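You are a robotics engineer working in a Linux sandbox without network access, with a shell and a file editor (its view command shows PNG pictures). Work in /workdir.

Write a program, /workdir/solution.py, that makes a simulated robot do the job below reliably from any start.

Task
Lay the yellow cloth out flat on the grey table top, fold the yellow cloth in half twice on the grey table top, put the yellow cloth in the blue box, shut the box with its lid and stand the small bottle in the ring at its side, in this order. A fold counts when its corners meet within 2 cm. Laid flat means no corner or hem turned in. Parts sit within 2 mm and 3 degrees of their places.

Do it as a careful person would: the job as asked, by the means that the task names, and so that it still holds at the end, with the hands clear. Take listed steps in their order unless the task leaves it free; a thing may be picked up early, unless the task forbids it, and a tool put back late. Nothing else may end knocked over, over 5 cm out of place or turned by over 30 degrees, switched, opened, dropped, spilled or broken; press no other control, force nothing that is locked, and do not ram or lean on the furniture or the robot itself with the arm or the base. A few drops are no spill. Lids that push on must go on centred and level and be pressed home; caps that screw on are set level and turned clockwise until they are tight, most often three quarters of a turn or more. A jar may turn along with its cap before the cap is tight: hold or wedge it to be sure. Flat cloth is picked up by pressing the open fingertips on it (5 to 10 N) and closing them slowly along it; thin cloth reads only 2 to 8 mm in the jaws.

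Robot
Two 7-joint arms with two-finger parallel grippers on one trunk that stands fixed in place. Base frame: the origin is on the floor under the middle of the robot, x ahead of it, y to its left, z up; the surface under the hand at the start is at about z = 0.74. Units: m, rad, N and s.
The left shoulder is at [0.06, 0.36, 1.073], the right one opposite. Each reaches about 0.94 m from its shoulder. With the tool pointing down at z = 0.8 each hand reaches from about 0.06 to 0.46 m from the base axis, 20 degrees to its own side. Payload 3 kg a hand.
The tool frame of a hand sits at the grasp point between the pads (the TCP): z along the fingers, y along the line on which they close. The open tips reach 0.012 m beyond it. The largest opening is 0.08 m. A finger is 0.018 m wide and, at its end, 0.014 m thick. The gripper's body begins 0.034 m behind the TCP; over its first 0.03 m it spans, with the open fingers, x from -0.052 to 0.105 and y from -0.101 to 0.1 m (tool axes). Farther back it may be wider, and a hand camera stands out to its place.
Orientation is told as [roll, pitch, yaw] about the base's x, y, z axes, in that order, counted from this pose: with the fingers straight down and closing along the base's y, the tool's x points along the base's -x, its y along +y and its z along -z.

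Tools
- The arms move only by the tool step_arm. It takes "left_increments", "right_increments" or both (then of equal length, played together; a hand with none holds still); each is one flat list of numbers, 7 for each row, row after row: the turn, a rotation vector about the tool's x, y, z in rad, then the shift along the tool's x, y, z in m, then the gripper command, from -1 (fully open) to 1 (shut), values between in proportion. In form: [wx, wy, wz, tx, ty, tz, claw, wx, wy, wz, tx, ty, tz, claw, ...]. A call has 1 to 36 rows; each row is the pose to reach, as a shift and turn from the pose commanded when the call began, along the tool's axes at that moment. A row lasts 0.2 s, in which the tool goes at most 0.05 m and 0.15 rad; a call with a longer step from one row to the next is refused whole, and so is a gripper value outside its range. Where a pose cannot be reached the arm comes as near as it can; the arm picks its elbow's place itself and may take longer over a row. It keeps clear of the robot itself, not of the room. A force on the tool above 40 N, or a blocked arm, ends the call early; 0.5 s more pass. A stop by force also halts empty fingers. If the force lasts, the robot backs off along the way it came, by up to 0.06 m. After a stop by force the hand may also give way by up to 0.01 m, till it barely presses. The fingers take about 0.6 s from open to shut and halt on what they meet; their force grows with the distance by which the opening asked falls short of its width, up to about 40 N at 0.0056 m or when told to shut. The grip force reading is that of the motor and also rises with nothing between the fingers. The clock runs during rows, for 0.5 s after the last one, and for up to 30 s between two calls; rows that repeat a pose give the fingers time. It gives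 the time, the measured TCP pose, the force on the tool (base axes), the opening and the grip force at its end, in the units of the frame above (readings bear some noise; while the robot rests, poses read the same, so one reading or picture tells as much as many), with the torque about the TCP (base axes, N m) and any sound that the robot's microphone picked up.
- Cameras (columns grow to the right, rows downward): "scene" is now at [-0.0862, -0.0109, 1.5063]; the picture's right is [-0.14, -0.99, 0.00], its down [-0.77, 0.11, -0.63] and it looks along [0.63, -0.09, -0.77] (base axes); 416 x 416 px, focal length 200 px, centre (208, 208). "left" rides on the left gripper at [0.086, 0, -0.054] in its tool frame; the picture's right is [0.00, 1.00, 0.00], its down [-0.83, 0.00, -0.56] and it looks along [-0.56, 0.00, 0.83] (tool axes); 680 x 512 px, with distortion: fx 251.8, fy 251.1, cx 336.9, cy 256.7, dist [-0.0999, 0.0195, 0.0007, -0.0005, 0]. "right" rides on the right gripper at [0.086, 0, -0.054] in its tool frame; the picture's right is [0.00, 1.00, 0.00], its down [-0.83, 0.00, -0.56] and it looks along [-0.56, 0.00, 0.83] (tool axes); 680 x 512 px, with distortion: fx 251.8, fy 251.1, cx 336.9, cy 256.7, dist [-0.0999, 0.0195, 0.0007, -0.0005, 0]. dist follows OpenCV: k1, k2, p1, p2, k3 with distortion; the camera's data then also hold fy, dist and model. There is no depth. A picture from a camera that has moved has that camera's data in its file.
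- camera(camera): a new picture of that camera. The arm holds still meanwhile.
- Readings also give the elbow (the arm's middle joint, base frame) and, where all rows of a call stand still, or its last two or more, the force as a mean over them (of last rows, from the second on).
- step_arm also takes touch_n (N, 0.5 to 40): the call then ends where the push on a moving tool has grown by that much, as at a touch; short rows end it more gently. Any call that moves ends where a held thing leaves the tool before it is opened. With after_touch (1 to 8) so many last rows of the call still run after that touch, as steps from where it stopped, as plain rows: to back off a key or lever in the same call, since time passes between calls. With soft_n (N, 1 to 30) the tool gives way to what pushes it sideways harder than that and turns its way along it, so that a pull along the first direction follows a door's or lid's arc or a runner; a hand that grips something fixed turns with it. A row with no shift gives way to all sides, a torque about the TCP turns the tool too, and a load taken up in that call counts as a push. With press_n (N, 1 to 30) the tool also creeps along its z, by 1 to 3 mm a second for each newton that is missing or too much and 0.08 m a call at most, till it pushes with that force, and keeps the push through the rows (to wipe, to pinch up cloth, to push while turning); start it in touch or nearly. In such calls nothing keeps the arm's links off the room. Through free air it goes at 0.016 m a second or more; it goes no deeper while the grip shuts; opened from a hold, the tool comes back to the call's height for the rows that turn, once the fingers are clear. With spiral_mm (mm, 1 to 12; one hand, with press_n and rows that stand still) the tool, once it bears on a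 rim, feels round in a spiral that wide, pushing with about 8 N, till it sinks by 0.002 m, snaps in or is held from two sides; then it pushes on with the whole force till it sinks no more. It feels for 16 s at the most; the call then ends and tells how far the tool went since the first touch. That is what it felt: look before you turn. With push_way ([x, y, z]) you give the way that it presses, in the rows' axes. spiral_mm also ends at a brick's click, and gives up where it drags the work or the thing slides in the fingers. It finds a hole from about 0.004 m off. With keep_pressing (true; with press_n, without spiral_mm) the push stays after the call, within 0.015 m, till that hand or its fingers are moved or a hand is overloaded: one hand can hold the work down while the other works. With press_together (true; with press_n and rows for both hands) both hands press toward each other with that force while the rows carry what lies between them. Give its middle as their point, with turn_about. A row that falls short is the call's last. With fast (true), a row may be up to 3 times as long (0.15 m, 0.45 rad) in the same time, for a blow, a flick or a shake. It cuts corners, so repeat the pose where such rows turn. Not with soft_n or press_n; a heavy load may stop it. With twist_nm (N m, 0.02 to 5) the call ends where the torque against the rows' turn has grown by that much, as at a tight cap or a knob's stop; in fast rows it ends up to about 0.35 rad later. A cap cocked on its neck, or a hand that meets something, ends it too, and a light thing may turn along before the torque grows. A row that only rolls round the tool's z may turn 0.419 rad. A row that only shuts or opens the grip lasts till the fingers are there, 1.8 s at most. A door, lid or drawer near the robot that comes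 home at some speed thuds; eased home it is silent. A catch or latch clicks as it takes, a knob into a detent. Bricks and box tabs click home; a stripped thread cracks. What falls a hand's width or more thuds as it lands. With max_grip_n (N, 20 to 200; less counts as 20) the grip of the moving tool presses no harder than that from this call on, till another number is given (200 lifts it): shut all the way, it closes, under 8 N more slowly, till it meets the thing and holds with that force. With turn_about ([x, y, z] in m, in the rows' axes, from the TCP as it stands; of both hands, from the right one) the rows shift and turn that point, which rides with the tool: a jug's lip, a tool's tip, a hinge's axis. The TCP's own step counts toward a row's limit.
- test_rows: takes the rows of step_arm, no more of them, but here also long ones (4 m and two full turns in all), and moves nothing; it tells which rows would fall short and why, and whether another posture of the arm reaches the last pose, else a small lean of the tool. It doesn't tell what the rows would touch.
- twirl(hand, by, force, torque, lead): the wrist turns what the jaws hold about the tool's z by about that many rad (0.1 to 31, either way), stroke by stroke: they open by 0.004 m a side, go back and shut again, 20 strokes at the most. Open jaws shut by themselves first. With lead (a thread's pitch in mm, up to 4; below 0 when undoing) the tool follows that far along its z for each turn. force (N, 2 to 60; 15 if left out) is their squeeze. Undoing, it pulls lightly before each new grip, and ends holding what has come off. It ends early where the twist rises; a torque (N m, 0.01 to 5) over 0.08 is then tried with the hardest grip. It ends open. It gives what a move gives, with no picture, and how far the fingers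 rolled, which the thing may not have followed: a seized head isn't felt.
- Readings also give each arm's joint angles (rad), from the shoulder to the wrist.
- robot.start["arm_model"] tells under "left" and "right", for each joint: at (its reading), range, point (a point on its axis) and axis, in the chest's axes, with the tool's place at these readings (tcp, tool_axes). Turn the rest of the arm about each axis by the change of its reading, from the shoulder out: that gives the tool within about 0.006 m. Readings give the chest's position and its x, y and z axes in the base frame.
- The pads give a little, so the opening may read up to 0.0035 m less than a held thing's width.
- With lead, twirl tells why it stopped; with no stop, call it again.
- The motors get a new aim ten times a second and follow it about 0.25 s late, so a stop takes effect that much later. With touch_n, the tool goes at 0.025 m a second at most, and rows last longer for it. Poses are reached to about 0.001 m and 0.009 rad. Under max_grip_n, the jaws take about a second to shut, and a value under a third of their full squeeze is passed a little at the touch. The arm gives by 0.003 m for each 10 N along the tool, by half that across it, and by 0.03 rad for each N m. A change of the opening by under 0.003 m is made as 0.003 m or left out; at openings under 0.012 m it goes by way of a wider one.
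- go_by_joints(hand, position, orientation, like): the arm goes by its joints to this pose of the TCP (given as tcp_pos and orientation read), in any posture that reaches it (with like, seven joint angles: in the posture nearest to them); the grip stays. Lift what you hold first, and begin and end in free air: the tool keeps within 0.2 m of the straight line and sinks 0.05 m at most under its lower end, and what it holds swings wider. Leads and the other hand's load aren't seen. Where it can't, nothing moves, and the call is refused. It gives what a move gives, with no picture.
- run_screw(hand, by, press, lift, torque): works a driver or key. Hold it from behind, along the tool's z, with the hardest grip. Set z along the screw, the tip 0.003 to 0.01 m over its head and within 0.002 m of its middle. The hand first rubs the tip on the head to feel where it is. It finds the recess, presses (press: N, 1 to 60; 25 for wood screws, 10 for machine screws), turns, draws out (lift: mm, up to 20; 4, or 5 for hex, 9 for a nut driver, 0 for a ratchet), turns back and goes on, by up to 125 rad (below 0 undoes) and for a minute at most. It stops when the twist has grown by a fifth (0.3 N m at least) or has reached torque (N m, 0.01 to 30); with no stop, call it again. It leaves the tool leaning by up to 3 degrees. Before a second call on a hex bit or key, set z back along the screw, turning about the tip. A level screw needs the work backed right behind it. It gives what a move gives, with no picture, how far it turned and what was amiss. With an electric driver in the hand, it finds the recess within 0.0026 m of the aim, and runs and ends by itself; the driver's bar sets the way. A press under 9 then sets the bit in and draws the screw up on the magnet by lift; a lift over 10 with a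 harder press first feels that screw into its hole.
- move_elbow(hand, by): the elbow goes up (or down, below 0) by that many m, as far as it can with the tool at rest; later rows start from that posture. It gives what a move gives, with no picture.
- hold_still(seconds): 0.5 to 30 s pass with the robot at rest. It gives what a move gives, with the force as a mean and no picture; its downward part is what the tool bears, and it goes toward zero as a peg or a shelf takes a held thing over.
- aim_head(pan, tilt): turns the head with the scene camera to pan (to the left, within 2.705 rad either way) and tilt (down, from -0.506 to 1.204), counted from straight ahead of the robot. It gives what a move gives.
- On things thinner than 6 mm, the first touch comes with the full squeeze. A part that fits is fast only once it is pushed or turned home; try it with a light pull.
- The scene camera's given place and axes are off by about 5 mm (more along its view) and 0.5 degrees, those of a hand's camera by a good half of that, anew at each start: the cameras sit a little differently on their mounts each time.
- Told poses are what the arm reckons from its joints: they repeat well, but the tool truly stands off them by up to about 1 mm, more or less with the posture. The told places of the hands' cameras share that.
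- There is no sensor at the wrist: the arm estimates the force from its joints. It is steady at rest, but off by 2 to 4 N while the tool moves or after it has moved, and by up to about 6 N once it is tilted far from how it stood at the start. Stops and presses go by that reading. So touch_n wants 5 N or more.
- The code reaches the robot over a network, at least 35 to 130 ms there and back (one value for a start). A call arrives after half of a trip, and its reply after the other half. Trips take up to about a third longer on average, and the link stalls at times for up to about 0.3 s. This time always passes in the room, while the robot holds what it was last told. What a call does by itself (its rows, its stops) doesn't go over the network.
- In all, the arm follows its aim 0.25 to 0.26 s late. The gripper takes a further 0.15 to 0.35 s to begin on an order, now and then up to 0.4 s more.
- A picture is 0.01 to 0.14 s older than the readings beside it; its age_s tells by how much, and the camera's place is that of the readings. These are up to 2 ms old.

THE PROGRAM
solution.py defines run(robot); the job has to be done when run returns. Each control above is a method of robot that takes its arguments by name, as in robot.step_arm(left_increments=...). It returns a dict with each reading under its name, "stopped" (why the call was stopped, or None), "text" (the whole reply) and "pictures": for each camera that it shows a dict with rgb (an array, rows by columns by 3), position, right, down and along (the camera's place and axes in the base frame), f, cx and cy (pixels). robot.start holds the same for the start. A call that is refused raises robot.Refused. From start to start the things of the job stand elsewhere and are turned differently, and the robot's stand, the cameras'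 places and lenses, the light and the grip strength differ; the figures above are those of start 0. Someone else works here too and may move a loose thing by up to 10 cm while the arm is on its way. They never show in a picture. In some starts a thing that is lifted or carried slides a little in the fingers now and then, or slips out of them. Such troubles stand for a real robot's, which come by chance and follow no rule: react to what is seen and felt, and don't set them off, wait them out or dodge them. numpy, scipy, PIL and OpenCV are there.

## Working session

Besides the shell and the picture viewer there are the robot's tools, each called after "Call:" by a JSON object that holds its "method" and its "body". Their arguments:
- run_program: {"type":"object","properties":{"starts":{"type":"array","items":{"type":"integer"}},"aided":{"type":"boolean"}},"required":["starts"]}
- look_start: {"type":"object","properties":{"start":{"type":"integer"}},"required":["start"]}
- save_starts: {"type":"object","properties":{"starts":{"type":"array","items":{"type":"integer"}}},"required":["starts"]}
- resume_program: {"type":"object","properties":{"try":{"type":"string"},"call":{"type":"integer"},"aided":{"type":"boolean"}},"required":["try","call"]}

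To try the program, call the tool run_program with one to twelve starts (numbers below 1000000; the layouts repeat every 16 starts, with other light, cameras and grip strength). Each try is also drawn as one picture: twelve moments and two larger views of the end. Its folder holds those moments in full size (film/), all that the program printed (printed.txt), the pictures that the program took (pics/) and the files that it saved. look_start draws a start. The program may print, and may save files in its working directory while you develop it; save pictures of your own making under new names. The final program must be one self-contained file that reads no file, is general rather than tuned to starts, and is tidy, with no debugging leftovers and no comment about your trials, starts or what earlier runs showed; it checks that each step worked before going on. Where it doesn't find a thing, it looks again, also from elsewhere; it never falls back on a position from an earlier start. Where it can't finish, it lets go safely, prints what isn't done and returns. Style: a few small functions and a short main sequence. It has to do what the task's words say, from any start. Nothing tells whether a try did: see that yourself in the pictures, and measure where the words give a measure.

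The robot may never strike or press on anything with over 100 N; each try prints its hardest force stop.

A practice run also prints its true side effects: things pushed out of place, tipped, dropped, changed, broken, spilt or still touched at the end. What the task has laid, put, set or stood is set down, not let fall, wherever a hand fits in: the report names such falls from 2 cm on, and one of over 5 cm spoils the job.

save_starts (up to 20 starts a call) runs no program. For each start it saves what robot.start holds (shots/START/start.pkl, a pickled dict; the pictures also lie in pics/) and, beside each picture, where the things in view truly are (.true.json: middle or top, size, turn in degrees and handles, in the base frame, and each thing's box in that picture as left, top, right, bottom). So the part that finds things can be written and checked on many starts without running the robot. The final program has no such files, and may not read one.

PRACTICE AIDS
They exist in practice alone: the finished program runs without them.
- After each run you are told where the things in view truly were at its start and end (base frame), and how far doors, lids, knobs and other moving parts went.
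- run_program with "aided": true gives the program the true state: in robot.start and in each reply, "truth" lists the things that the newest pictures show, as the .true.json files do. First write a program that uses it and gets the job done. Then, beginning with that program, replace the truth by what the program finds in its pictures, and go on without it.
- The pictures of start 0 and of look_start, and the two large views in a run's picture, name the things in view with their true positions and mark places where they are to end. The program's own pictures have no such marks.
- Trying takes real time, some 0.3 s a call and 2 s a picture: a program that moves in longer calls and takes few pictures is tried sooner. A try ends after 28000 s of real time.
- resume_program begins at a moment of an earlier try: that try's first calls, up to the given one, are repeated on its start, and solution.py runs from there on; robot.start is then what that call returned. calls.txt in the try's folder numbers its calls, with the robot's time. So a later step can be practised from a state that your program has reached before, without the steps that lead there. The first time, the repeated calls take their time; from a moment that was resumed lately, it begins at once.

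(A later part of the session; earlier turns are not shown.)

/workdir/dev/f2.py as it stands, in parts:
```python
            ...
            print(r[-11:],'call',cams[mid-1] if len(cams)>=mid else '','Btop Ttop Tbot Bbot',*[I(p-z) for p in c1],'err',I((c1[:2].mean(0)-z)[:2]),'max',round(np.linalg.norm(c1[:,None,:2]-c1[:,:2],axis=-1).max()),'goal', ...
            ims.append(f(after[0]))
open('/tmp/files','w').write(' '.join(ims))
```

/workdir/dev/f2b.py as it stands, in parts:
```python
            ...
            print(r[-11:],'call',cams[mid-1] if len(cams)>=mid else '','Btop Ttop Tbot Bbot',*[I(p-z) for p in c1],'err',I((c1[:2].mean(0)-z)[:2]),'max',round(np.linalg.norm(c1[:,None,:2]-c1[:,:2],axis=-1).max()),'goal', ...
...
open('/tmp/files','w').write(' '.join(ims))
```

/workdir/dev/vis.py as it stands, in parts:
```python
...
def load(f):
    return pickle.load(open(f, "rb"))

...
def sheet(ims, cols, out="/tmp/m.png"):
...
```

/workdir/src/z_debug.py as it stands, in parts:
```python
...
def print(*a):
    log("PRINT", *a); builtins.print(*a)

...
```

View /tmp/m.png

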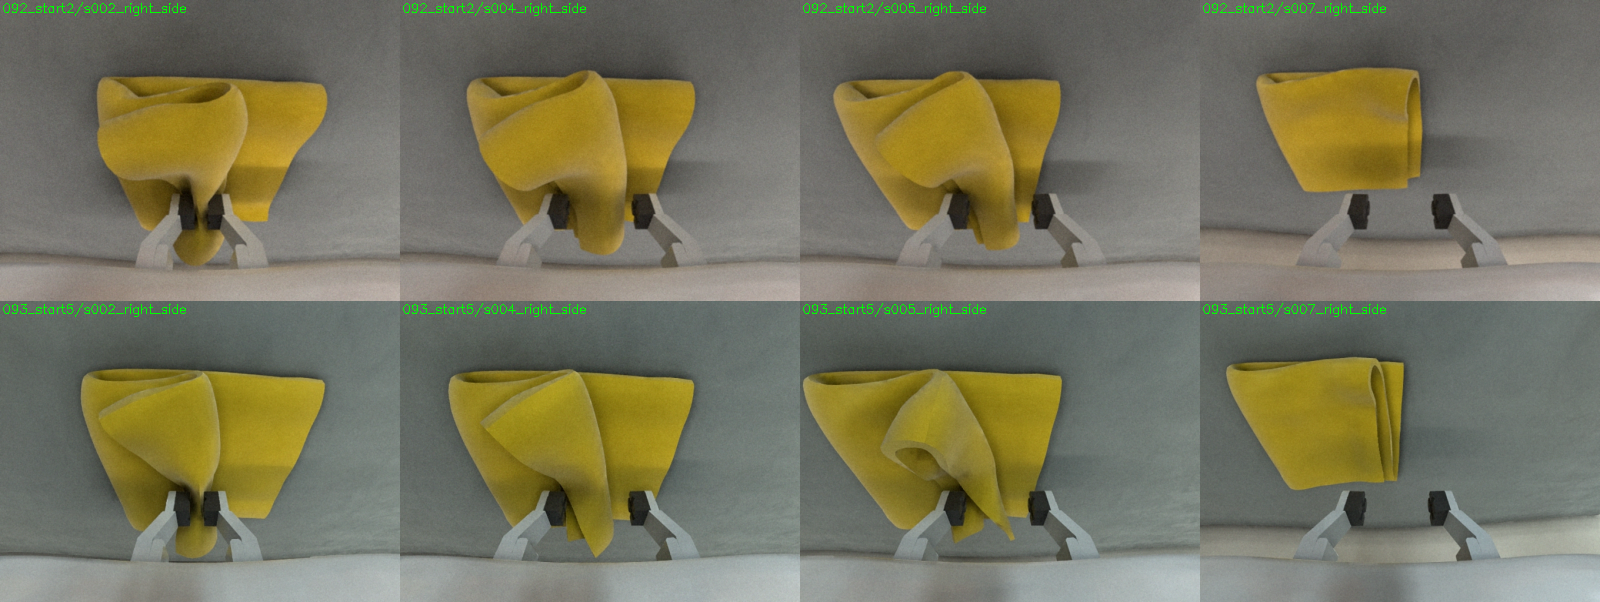

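```bash
cd /workdir/dev && python - <<'E'
s=open('f2.py').read()
s=s.replace("            ims.append(f(after[0]))","""            hp=load(f(mid))['pose']['right'][:3]*1000
            print('      hand-mid',I(hp[:2]-cm[2:,:2].mean(0)),'hem',I(cm[0]-hp),I(cm[1]-hp),'strip',I(c0[3]-c0[0]),I(c0[2]-c0[1]),'slide',I(cm[3]-c0[3]),'start-B',I(v[0]-c0[0,:2]),'T-B R',I(c0[1]-c0[0]))
            ims.append(f(mid))""")
open('f2b.py','w').write(s)
E
python f2b.py ../runs/080_start* ../runs/091_start* | sed -E 's/ call.* err / err /; s/ max.* slid [^ ]*//; s/\[.*//' | paste - - | sed -E 's/\s+/ /g'; python - <<'E'
from vis import *
ims=[]
for f in open('/tmp/files').read().split():
    im=cv2.resize(load(f)['pic']['rgb'][110:450,150:560],(320,265),interpolation=cv2.INTER_AREA); im=cv2.convertScaleAbs(im,alpha=min(2.0,200/np.percentile(im[...,0],90))); cv2.putText(im,f[8:24],(2,12),0,.42,(0,255,0)); ims.append(im)
sheet(ims,5)
E
```

```text
/080_start0 err (-17,-39) 0.0084 hand-mid (-53,-104) hem (46,-24,-38) (53,-22,-15) strip (-6,276,-2) (-26,271,-4) slide (13,-113,0) start-B (6,12) T-B R (6,13,7)
/080_start0 err (10,-9) 0.0072 hand-mid (-65,-121) hem (52,-30,-24) (56,-23,-9) strip (4,272,3) (-3,267,7) slide (1,-98,0) start-B (-5,3) T-B R (2,9,5)
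/080_start1 err (4,-6) 0.008 hand-mid (-77,-112) hem (57,-24,-12) (53,-22,7) strip (0,277,3) (-17,272,1) slide (18,-110,0) start-B (-6,6) T-B R (2,15,12)
/080_start1 err (-14,19) 0.0097 hand-mid (-58,-108) hem (43,-10,-40) (58,-22,-13) strip (-7,275,2) (-34,269,5) slide (20,-104,0) start-B (15,23) T-B R (19,20,3)
/080_start3 err (13,-8) 0.0082 hand-mid (-65,-121) hem (48,-30,-24) (70,-19,-6) strip (-1,278,0) (-26,273,6) slide (9,-112,0) start-B (-3,3) T-B R (14,20,0)
/080_start7 err (10,8) 0.0092 hand-mid (-84,-106) hem (54,-8,-22) (37,-33,0) strip (7,275,0) (11,270,-5) slide (21,-113,0) start-B (-2,1) T-B R (-5,6,17)
/091_start2 err (-10,22) 0.0086 hand-mid (-54,-108) hem (51,-19,-17) (44,-22,-5) strip (-6,268,-1) (-19,266,4) slide (11,-105,0) start-B (5,4) T-B R (0,7,10)
/091_start5 err (-12,-8) 0.0091 hand-mid (-59,-124) hem (44,-18,-26) (49,-22,1) strip (1,272,1) (-9,271,4) slide (8,-95,0) start-B (8,2) T-B R (9,6,4)
/091_start8 err (-1,-6) 0.0071 hand-mid (-66,-116) hem (41,-28,-19) (48,-24,-6) strip (6,275,-2) (-10,269,8) slide (14,-104,0) start-B (7,1) T-B R (7,11,3)
```

View /tmp/m.png

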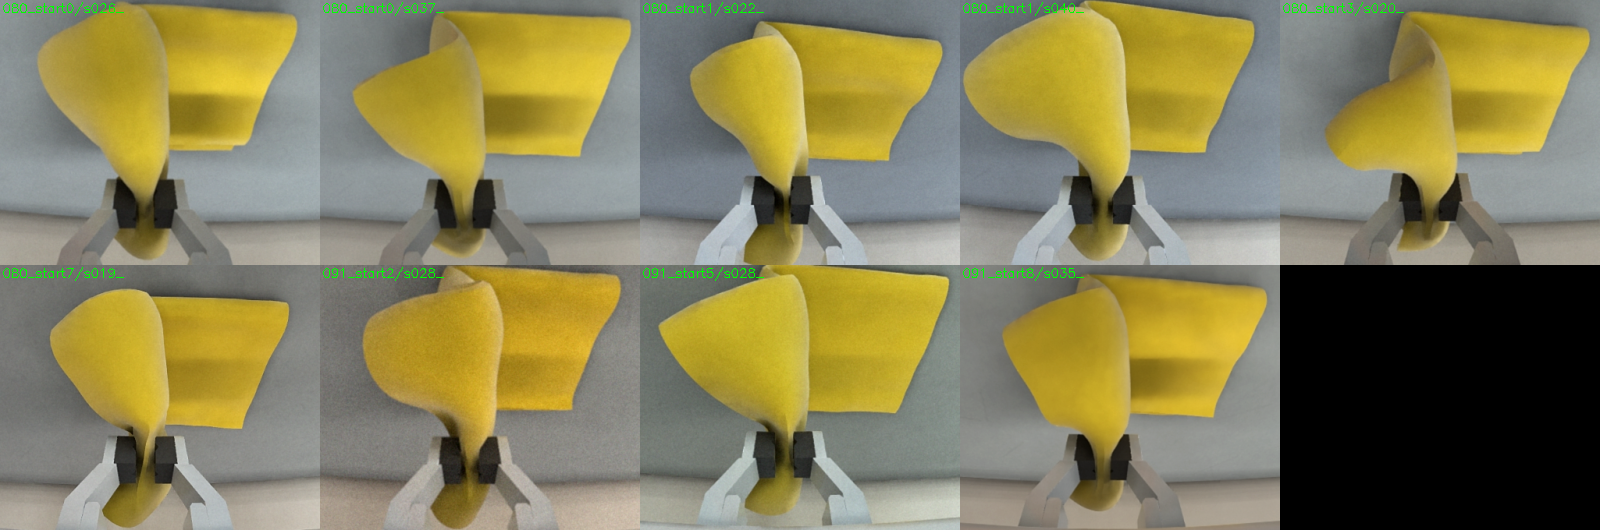

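```bash
cd /workdir && ls src dev && wc -l src/* && cat build.sh
```

```text
dev:
ca.sh
colstat.py
e10.py
e11.py
e12.py
e13.py
e14.py
e15.py
e16.py
e17.py
e18.py
e19.py
e20.py
e21.py
e22.py
e23.py
e24.py
e25.py
e26.py
e27.py
e28.py
e29.py
e30.py
e31.py
e8.py
e9.py
f1.py
f2.py
f2b.py
folds.py
kin.py
lg.sh
lib.py
moments.py
mont.py
old
packs.py
pinches.py
pinchpics.py
res.sh
sd.py
show.py
side.py
sum.sh
t1.py
t2.py
t3.py
t4.py
t5.py
t6.py
views.py
vis.py

src:
a_core.py
b_see.py
c_find.py
d_cloth.py
e_rigid.py
f_main.py
z_debug.py
  204 src/a_core.py
  186 src/b_see.py
   77 src/c_find.py
  325 src/d_cloth.py
  153 src/e_rigid.py
   40 src/f_main.py
   68 src/z_debug.py
 1053 total
#!/bin/bash
cd /workdir; cat src/[a-f]_*.py src/z_debug.py "$@" > solution.py; (cd /tmp; python -c "
import sys; sys.path.insert(0,'/workdir'); import solution")
```

```bash
cd /workdir && cat src/a_*.py src/b_*.py
```

```text
"""Lay the yellow cloth flat, fold it twice, box it, shut the box and stand the bottle in the ring.

A pose is [x, y, z, yaw, lean about x, lean about y], with the jaws' gap as an optional seventh number.
"""
from contextlib import suppress

import cv2
import numpy as np
from scipy.optimize import least_squares
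from scipy.spatial.transform import Rotation

PI = np.pi
SIDE = {"left": 1, "right": -1}
OTHER = {"left": "right", "right": "left"}
DOWN = np.diag([-1.0, 1.0, -1.0])
TABLE = 0.74
CLOTH, LAYER = 0.272, 0.0044
ROOM, GAP = 0.375, 0.042
BOX, BOX_RIM = 0.186, 0.785
LID_ON_TABLE, LID_ON_BOX, KNOB_Z, KNOB = 0.749, 0.788, 0.767, 0.028
RING_PLACE, RING_RADIUS, RING_RIM = np.array([0.111, -0.055]), 0.0197, 0.771
CAP_Z, CAP_IN_RING, BOTTLE = 0.818, 0.822, 0.029
DICE = np.random.default_rng(0)


class Failed(Exception):
    """A step did not work out."""


class Slipped(Failed):
    """The fingers lost what they held."""


# ---------------------------------------------------------------- geometry

def wrap(angle, period=2 * PI):
    return (angle + period / 2) % period - period / 2


def unit(angle):
    return np.array([np.cos(angle), np.sin(angle)])


def bearing(vector):
    return np.arctan2(vector[1], vector[0])


def norm(vectors):
    return np.linalg.norm(vectors, axis=-1)


def axes(pose):
    lean, yaw = Rotation.from_rotvec([pose[4], pose[5], 0]), Rotation.from_euler("z", pose[3])
    return (lean * yaw).as_matrix() @ DOWN


def outward(hand, xy):
    """The level vector from a hand's shoulder to a point."""
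    return np.asarray(xy[:2]) - [0.06, 0.36 * SIDE[hand]]


def lean_needed(hand, xy, z):
    """How far the tool has to tilt away from the shoulder to reach a point, or toward it to keep the elbow in front."""
    t = np.arange(-15, 51) / 50
    out = norm(outward(hand, xy)) - 0.21 * np.sin(t) - 0.088 * np.cos(t)
    up = z - 1.073 + 0.21 * np.cos(t) - 0.088 * np.sin(t)
    return t[np.argmin(np.maximum(np.hypot(out, up), 0.705) - np.minimum(out, 0.36) + abs(t) / 1000)]


def aim(hand, xy, z, yaw, gap=None, lean=None, toward=None):
    """The pose at a point, its fingers tilted toward a bearing (by default as the reach demands)."""
    lean = lean_needed(hand, xy, z) if lean is None else lean
    toward = bearing(outward(hand, xy)) if toward is None else toward
    return np.r_[xy[:2], z, yaw, lean * unit(toward - PI / 2), [] if gap is None else gap]


def in_range(hand, xy, yaw):
    """The equal of a yaw that the wrist can turn to."""
    mid = bearing(outward(hand, xy)) - SIDE[hand] * PI / 4
    return mid + wrap(yaw - mid)


def parked(hand):
    return aim(hand, [0.55, 0.42 * SIDE[hand]], 1.05, 0, 0.08)


def raised(pose, height):
    return np.r_[pose[:2], pose[2] + height, pose[3:]]


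def spun(vectors, angle):
    return vectors @ np.array([unit(angle), unit(angle + PI / 2)])


def pose_of(place, frame, near):
    """The pose of a tool frame, with the yaw that lies nearest to a given one."""
    turn = Rotation.from_matrix(frame @ DOWN)
    up = turn.apply([0, 0, 1])
    lean = np.array([-up[1], up[0], 0]) / np.sinc(np.arccos(min(up[2], 1)) / PI)
    yaw = (Rotation.from_rotvec(-lean) * turn).as_rotvec()[2]
    return np.r_[place, near + wrap(yaw - near), lean[:2]]


# ---------------------------------------------------------------- the arms

class Rig:
    def __init__(self, robot):
        self.robot = robot
        self.state = dict(robot.start)
        self.gap = {h: 0.0 if self.state[h + "_grip_force"] > 3 else self.width(h) for h in SIDE}
        self.mount = np.zeros(6)

    def call(self, control, **arguments):
        try:
            self.state.update(getattr(self.robot, control)(**arguments))
        except self.robot.Refused as why:
            raise Failed(f"{control} was refused: {why}") from why

    def width(self, hand):
        return self.state[hand + "_grip_width"]

    def pose(self, hand):
        place = self.state[hand + "_tcp_pos"]
        frame = Rotation.from_euler("xyz", self.state[hand + "_orientation"]).as_matrix() @ DOWN
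        return pose_of(place, frame, bearing(outward(hand, place)) + SIDE[hand] * self.state[hand + "_joint angles"][6])

    def holds(self, hand):
        return self.gap[hand] == 0 and self.width(hand) > 0.0012

    def rows(self, hand, path):
        here = self.pose(hand)
        back = axes(here).T
        return [float(v) for p in path for v in
                (*Rotation.from_matrix(back @ axes(p)).as_rotvec(), *(back @ (p[:3] - here[:3])), 1 - p[6] / 0.04)]

    def play(self, paths, **options):
        """Play rows of poses with gaps. Returns whether a touch ended them; any other early end is a failure."""
        count = len(next(iter(paths.values())))
        for part in np.array_split(np.arange(count), -(-count // 36)):
            rows = {h + "_increments": self.rows(h, [path[i] for i in part]) for h, path in paths.items()}
            self.call("step_arm", **rows, **options)
            self.gap.update({h: path[part[-1]][6] for h, path in paths.items()})
            stopped = self.state["stopped"]
            if stopped and "left the tool" in stopped:
                raise Slipped("what was held left the fingers")
            if stopped and {"touch_n", "spiral_mm"} & set(options):
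                return True
            if stopped:
                raise Failed(stopped.split(";")[0])
            if "press_n" not in options and max(norm(self.pose(h)[:3] - paths[h][part[-1]][:3]) for h in paths) > 0.025:
                raise Failed("an arm fell short of its aim")
        return False

    def move(self, goals, step=0.04, hold=0, **options):
        """Move each hand in straight legs through its list of poses, the hands in step."""
        at = {h: np.r_[self.pose(h), self.gap[h]] for h in goals}
        paths = {h: [] for h in goals}
        for leg in zip(*goals.values()):
            to = {h: np.r_[p, at[h][len(p):]] for h, p in zip(goals, leg)}
            count = max(max(norm((to[h] - at[h])[:3]) / step, norm((to[h] - at[h])[3:6]) / 0.125) for h in goals)
            for h in goals:
                paths[h] += list(np.linspace(at[h], to[h], int(count + 1.98))[1:])
            at = to
        return self.play({h: path + [at[h]] * (hold if path else 1) for h, path in paths.items()}, **options)

    def go(self, hand, *poses, **options):
        return self.move({hand: poses}, **options)

    def jaws(self, hands, gap, rows=1, hold=3, shift=(0, 0), **options):
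        """Open or shut the jaws over some rows, in which the hands may also shift along the table."""
        shares = np.r_[np.arange(1, rows + 1) / rows, np.ones(hold)]
        return self.play({h: [np.r_[self.pose(h), self.gap[h]] + share * np.r_[shift, 0, 0, 0, 0, gap - self.gap[h]]
                              for share in shares] for h in hands}, **options)

    def untwist(self, hand):
        """Bring the elbow back above the line from the shoulder to the hand, the tool staying where it is."""
        pose, like = self.pose(hand), np.array(self.state[hand + "_joint angles"])
        if abs(like[2]) > 0.35:
            like[[0, 2, 4]] = -SIDE[hand] * bearing(outward(hand, pose)), 0, 0
            like[6] = SIDE[hand] * (pose[3] - bearing(outward(hand, pose)))
            with suppress(Failed):
                self.call("go_by_joints", hand=hand, position=pose[:3].tolist(), like=like.tolist(),
                          orientation=self.state[hand + "_orientation"])

    def travel(self, goals):
        """Take empty hands to their poses at a height that clears the things on the table; an idle hand makes room."""
        def high(pose):
            return raised(pose, max(0, 0.9 - pose[2]))
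        for hand in set(SIDE) - set(goals):
            if SIDE[hand] * self.pose(hand)[1] < min(0.37, 0.33 + SIDE[hand] * goals[OTHER[hand]][1]):
                goals = {**goals, hand: parked(hand)}
        if any(self.pose(h)[2] < 0.89 for h in goals):
            self.move({h: [high(self.pose(h))] for h in goals})
        for hand in goals:
            self.untwist(hand)
        self.move({h: [high(pose), pose] for h, pose in goals.items()}, step=0.048)

    def park(self, *hands):
        self.travel({h: parked(h) for h in hands})

    def picture(self, camera):
        pic = self.robot.camera(camera=camera)["pictures"][camera]
        pic = {**pic, **{key: np.array(pic[key], float) for key in ("position", "right", "down", "along")}}
        return remounted(pic, self.mount) if camera == "right" else pic


# ---------------------------------------------------------------- seeing

def project(pic, points):
    offset = points - pic["position"]
    depth = np.maximum(offset @ pic["along"], 1e-3)
    x, y = offset @ pic["right"] / depth, offset @ pic["down"] / depth
    k1, k2, p1, p2, k3 = pic.get("dist", np.zeros(5))
    r2 = x * x + y * y
    bulge = 1 + r2 * (k1 + r2 * (k2 + r2 * k3))
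    u = pic["f"] * (x * bulge + 2 * p1 * x * y + p2 * (r2 + 2 * x * x)) + pic["cx"]
    v = pic.get("fy", pic["f"]) * (y * bulge + p1 * (r2 + 2 * y * y) + 2 * p2 * x * y) + pic["cy"]
    return np.where(r2 < 4, [u, v], -100).astype(np.float32)


def camera_axes(pic):
    return np.array([pic["right"], pic["down"], pic["along"]])


def remounted(pic, mount):
    """A picture whose camera is shifted and turned a little along its own axes."""
    frame = camera_axes(pic)
    right, down, along = Rotation.from_rotvec(mount[3:]).as_matrix().T @ frame
    return {**pic, "position": pic["position"] + mount[:3] @ frame, "right": right, "down": down, "along": along}


def swung(pic, point, normal):
    """A picture whose camera is swung about a point so that a plane's normal is up, and the way back into space."""
    turn = Rotation.align_vectors([[0, 0, 1]], [normal])[0]
    pic = {**pic, **{key: turn.apply(pic[key]) for key in ("right", "down", "along")},
           "position": point + turn.apply(pic["position"] - point)}
    return pic, lambda xy: point + (xy - point[:2]) @ turn.as_matrix()[:2]


class Plan:
    """A picture redrawn as a map of the level plane at height z, with a mask for each colour."""

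    def __init__(self, pic, z, centre=(0.61, -0.175), half=(0.39, 0.775), cell=0.002):
        self.pic, self.z, self.cell = pic, z, cell
        self.origin = np.asarray(centre[:2]) - half
        count = (2 * np.broadcast_to(half, 2) / cell).astype(int)
        self.xy = self.origin + cell * np.dstack(np.meshgrid(*map(np.arange, count)))
        u, v = project(pic, np.dstack([self.xy, np.full(count[::-1], z)]))
        self.rgb = cv2.remap(cv2.GaussianBlur(pic["rgb"], (0, 0), 0.7), u, v, cv2.INTER_LINEAR)
        hue, colour, light = cv2.split(cv2.cvtColor(self.rgb.astype(np.float32), cv2.COLOR_RGB2HSV))
        self.seen = (u > 2) & (v > 2) & (u < pic["rgb"].shape[1] - 3) & (v < pic["rgb"].shape[0] - 3)
        self.above_fingers = self.seen & (v < pic["cy"] + 0.31 * pic["f"])
        vivid = self.seen & (colour > 0.42) & (light > 18)
        self.yellow = vivid & (hue > 34) & (hue < 75) & (colour > 0.5)
        self.orange = vivid & (hue > 10) & (hue < 34) & (colour > 0.55)
        self.red = vivid & ((hue < 9) | (hue > 335))
        self.blue = vivid & (hue > 200) & (hue < 245)

    def outlines(self, mask, holes=False):
        """The outlines of a mask's patches, or of the holes in them, the largest first."""
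        found, family = cv2.findContours(mask.astype(np.uint8), cv2.RETR_CCOMP, cv2.CHAIN_APPROX_NONE)
        found = [c[:, 0] for i, c in enumerate(found) if (family[0, i, 3] >= 0) == holes and len(c) > 8]
        return sorted((self.origin + self.cell * c for c in found), key=area, reverse=True)

    def cells(self, xy):
        return np.round((np.asarray(xy)[..., :2] - self.origin) / self.cell).astype(np.int32)

    def at(self, mask, xy):
        column, row = np.moveaxis(np.clip(self.cells(xy), 0, np.array(mask.shape[::-1]) - 1), -1, 0)
        return mask[row, column]

    def filled(self, *outlines):
        mask = np.zeros(self.seen.shape, np.uint8)
        for outline in outlines:
            cv2.fillPoly(mask, [self.cells(outline)], 1)
        return mask

    def depth(self, mask):
        """How far each cell lies inside a mask."""
        return cv2.distanceTransform(np.pad(mask.astype(np.uint8), 1), cv2.DIST_L2, 5)[1:-1, 1:-1] * self.cell


def area(outline):
    return cv2.contourArea(outline.astype(np.float32))


def middle(outline):
    m = cv2.moments((outline - outline[0]).astype(np.float32) * 1000)
    return outline[0] + np.array([m["m10"], m["m01"]]) / max(m["m00"], 1e-6) / 1000


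def see_cloth(plan):
    patches = plan.outlines(plan.yellow)
    return middle(patches[0]) if patches and area(patches[0]) > 0.003 else None


def see_laundry(plan):
    """The farthest point of the orange laundry in front of the robot."""
    patches = [patch for patch in plan.outlines(plan.orange & (abs(plan.xy[..., 1]) < 0.35)) if area(patch) > 0.01]
    return max(np.vstack(patches), key=lambda xy: xy[0]) if patches else None


def see_knob(plan):
    for hole in plan.outlines(plan.blue, holes=True):
        inside = plan.filled(hole) > 0
        width = min(cv2.minAreaRect(hole.astype(np.float32))[1])
        if 0.022 < width < 0.046 and area(hole) < 0.0024 and plan.yellow[inside].mean() < 0.2:
            return middle(hole)
    return None


def see_cap(plan):
    for patch in plan.outlines(plan.red):
        around = norm(plan.xy - middle(patch)) < 0.025
        if 0.00015 < area(patch) < 0.0015 and plan.orange[around].mean() < 0.1:
            return middle(patch)
    return None


def see_box(plan):
    """The middle of the open box: the widest blue patch that has no knob."""
    depth = plan.depth(plan.filled(*plan.outlines(plan.blue | plan.yellow))) * (plan.depth(~plan.blue) < 0.1)
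    knob = see_knob(plan)
    if knob is not None:
        depth[norm(plan.xy - knob) < 0.14] = 0
    for _ in range(4):
        spot = plan.xy.reshape(-1, 2)[depth.argmax()]
        around = norm(plan.xy - spot)
        if depth.max() > 0.06 and plan.blue[abs(around - 0.085) < 0.005].mean() > 0.4:
            return spot
        depth[around < 0.1] = 0
    return None


def blue_edge(pic, z, centre):
    """Points on the edge of the blue patch around a point, as rays along the camera's axes."""
    plan = Plan(pic, z, centre, 0.17, 0.0006)
    edge = np.vstack([o for o in plan.outlines(plan.blue) if area(o) > 0.002] or [np.zeros((0, 2))])[::3]
    edge = edge[plan.at(plan.depth(plan.seen), edge) > 0.002]
    if len(edge) < 100:
        raise Failed("the blue edges are not in view")
    return edge, (np.c_[edge, np.full(len(edge), z)] - pic["position"]) @ camera_axes(pic).T


def fit_square(pics, guess, free):
    """Fit the box's rim or the lid's plate to the blue edges.

    The twelve numbers are the square's pose and the camera's mounting error; free lists those to fit
    besides x, y and yaw. A guess without a yaw counts as rough. Also gives the share of the edge that was seen.
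    """
    edges, rays = zip(*(blue_edge(pic, guess[2], guess) for pic in pics))
    numbers = np.r_[guess, np.zeros(12 - len(guess))]
    stages = [(0.002, [0, 1, 3, *free]), (0.0006, [0, 1, 3, *free])]
    if len(guess) == 3:
        steps = np.vstack([edge[6:] - edge[:-6] for edge in edges])
        numbers[3] = np.angle(np.exp(4j * bearing(steps.T)).sum()) / 4
        stages.insert(0, (0.008, [0, 1, 3]))

    def misfit(values, which, scale):
        numbers[which] = values
        frame, hits = axes(numbers) @ DOWN, []
        for pic, ray in zip(pics, rays):
            pic = remounted(pic, numbers[6:])
            eye = (pic["position"] - numbers[:3]) @ frame
            ray = ray @ camera_axes(pic) @ frame
            hits.append(eye[:2] - ray[:, :2] * eye[2] / ray[:, 2:])
        off = (abs(np.vstack(hits)).max(1) - BOX / 2) / scale
        return np.r_[scale * np.sign(off) * np.sqrt(np.log1p(off ** 2)), numbers[6:] * [0.3, 0.3, 0.3, 0.2, 0.2, 0.2]]

    for scale, which in stages:
        left_over = misfit(least_squares(misfit, numbers[which], args=(which, scale), x_scale=0.01).x, which, scale)
    return numbers[:6], numbers[6:], (abs(left_over) < 0.00085).sum() * 0.0018 / (4 * BOX * len(pics))


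def fit_ring(pics, box):
    """The middle of the ring, on whichever side of the box it is."""
    plans = [Plan(pic, RING_RIM, box, 0.17, 0.0005) for pic in pics]
    probes = RING_PLACE + 0.013 * unit(np.linspace(-1.5, 1, 9)).T
    yaw = max(box[3] + np.arange(4) * PI / 2, key=lambda a: sum(p.at(p.blue, box[:2] + spun(probes, a)).sum() for p in plans))
    guess, arc = box[:2] + spun(RING_PLACE, yaw), []
    for plan in plans:
        edge = plan.outlines(plan.blue)[0] - guess
        away = guess - plan.pic["position"][:2]
        arc += list(edge[(abs(norm(edge) - RING_RADIUS) < 0.005) & (edge @ away > 0) & (edge @ unit(yaw) > -0.003)])
    if len(arc) < 60:
        raise Failed("the ring is not in view")

    def misfit(shift):
        return np.r_[norm(np.array(arc) - shift) - RING_RADIUS, shift]
    return guess + least_squares(misfit, [0, 0], loss="cauchy", f_scale=0.001, x_scale=0.01).x
```

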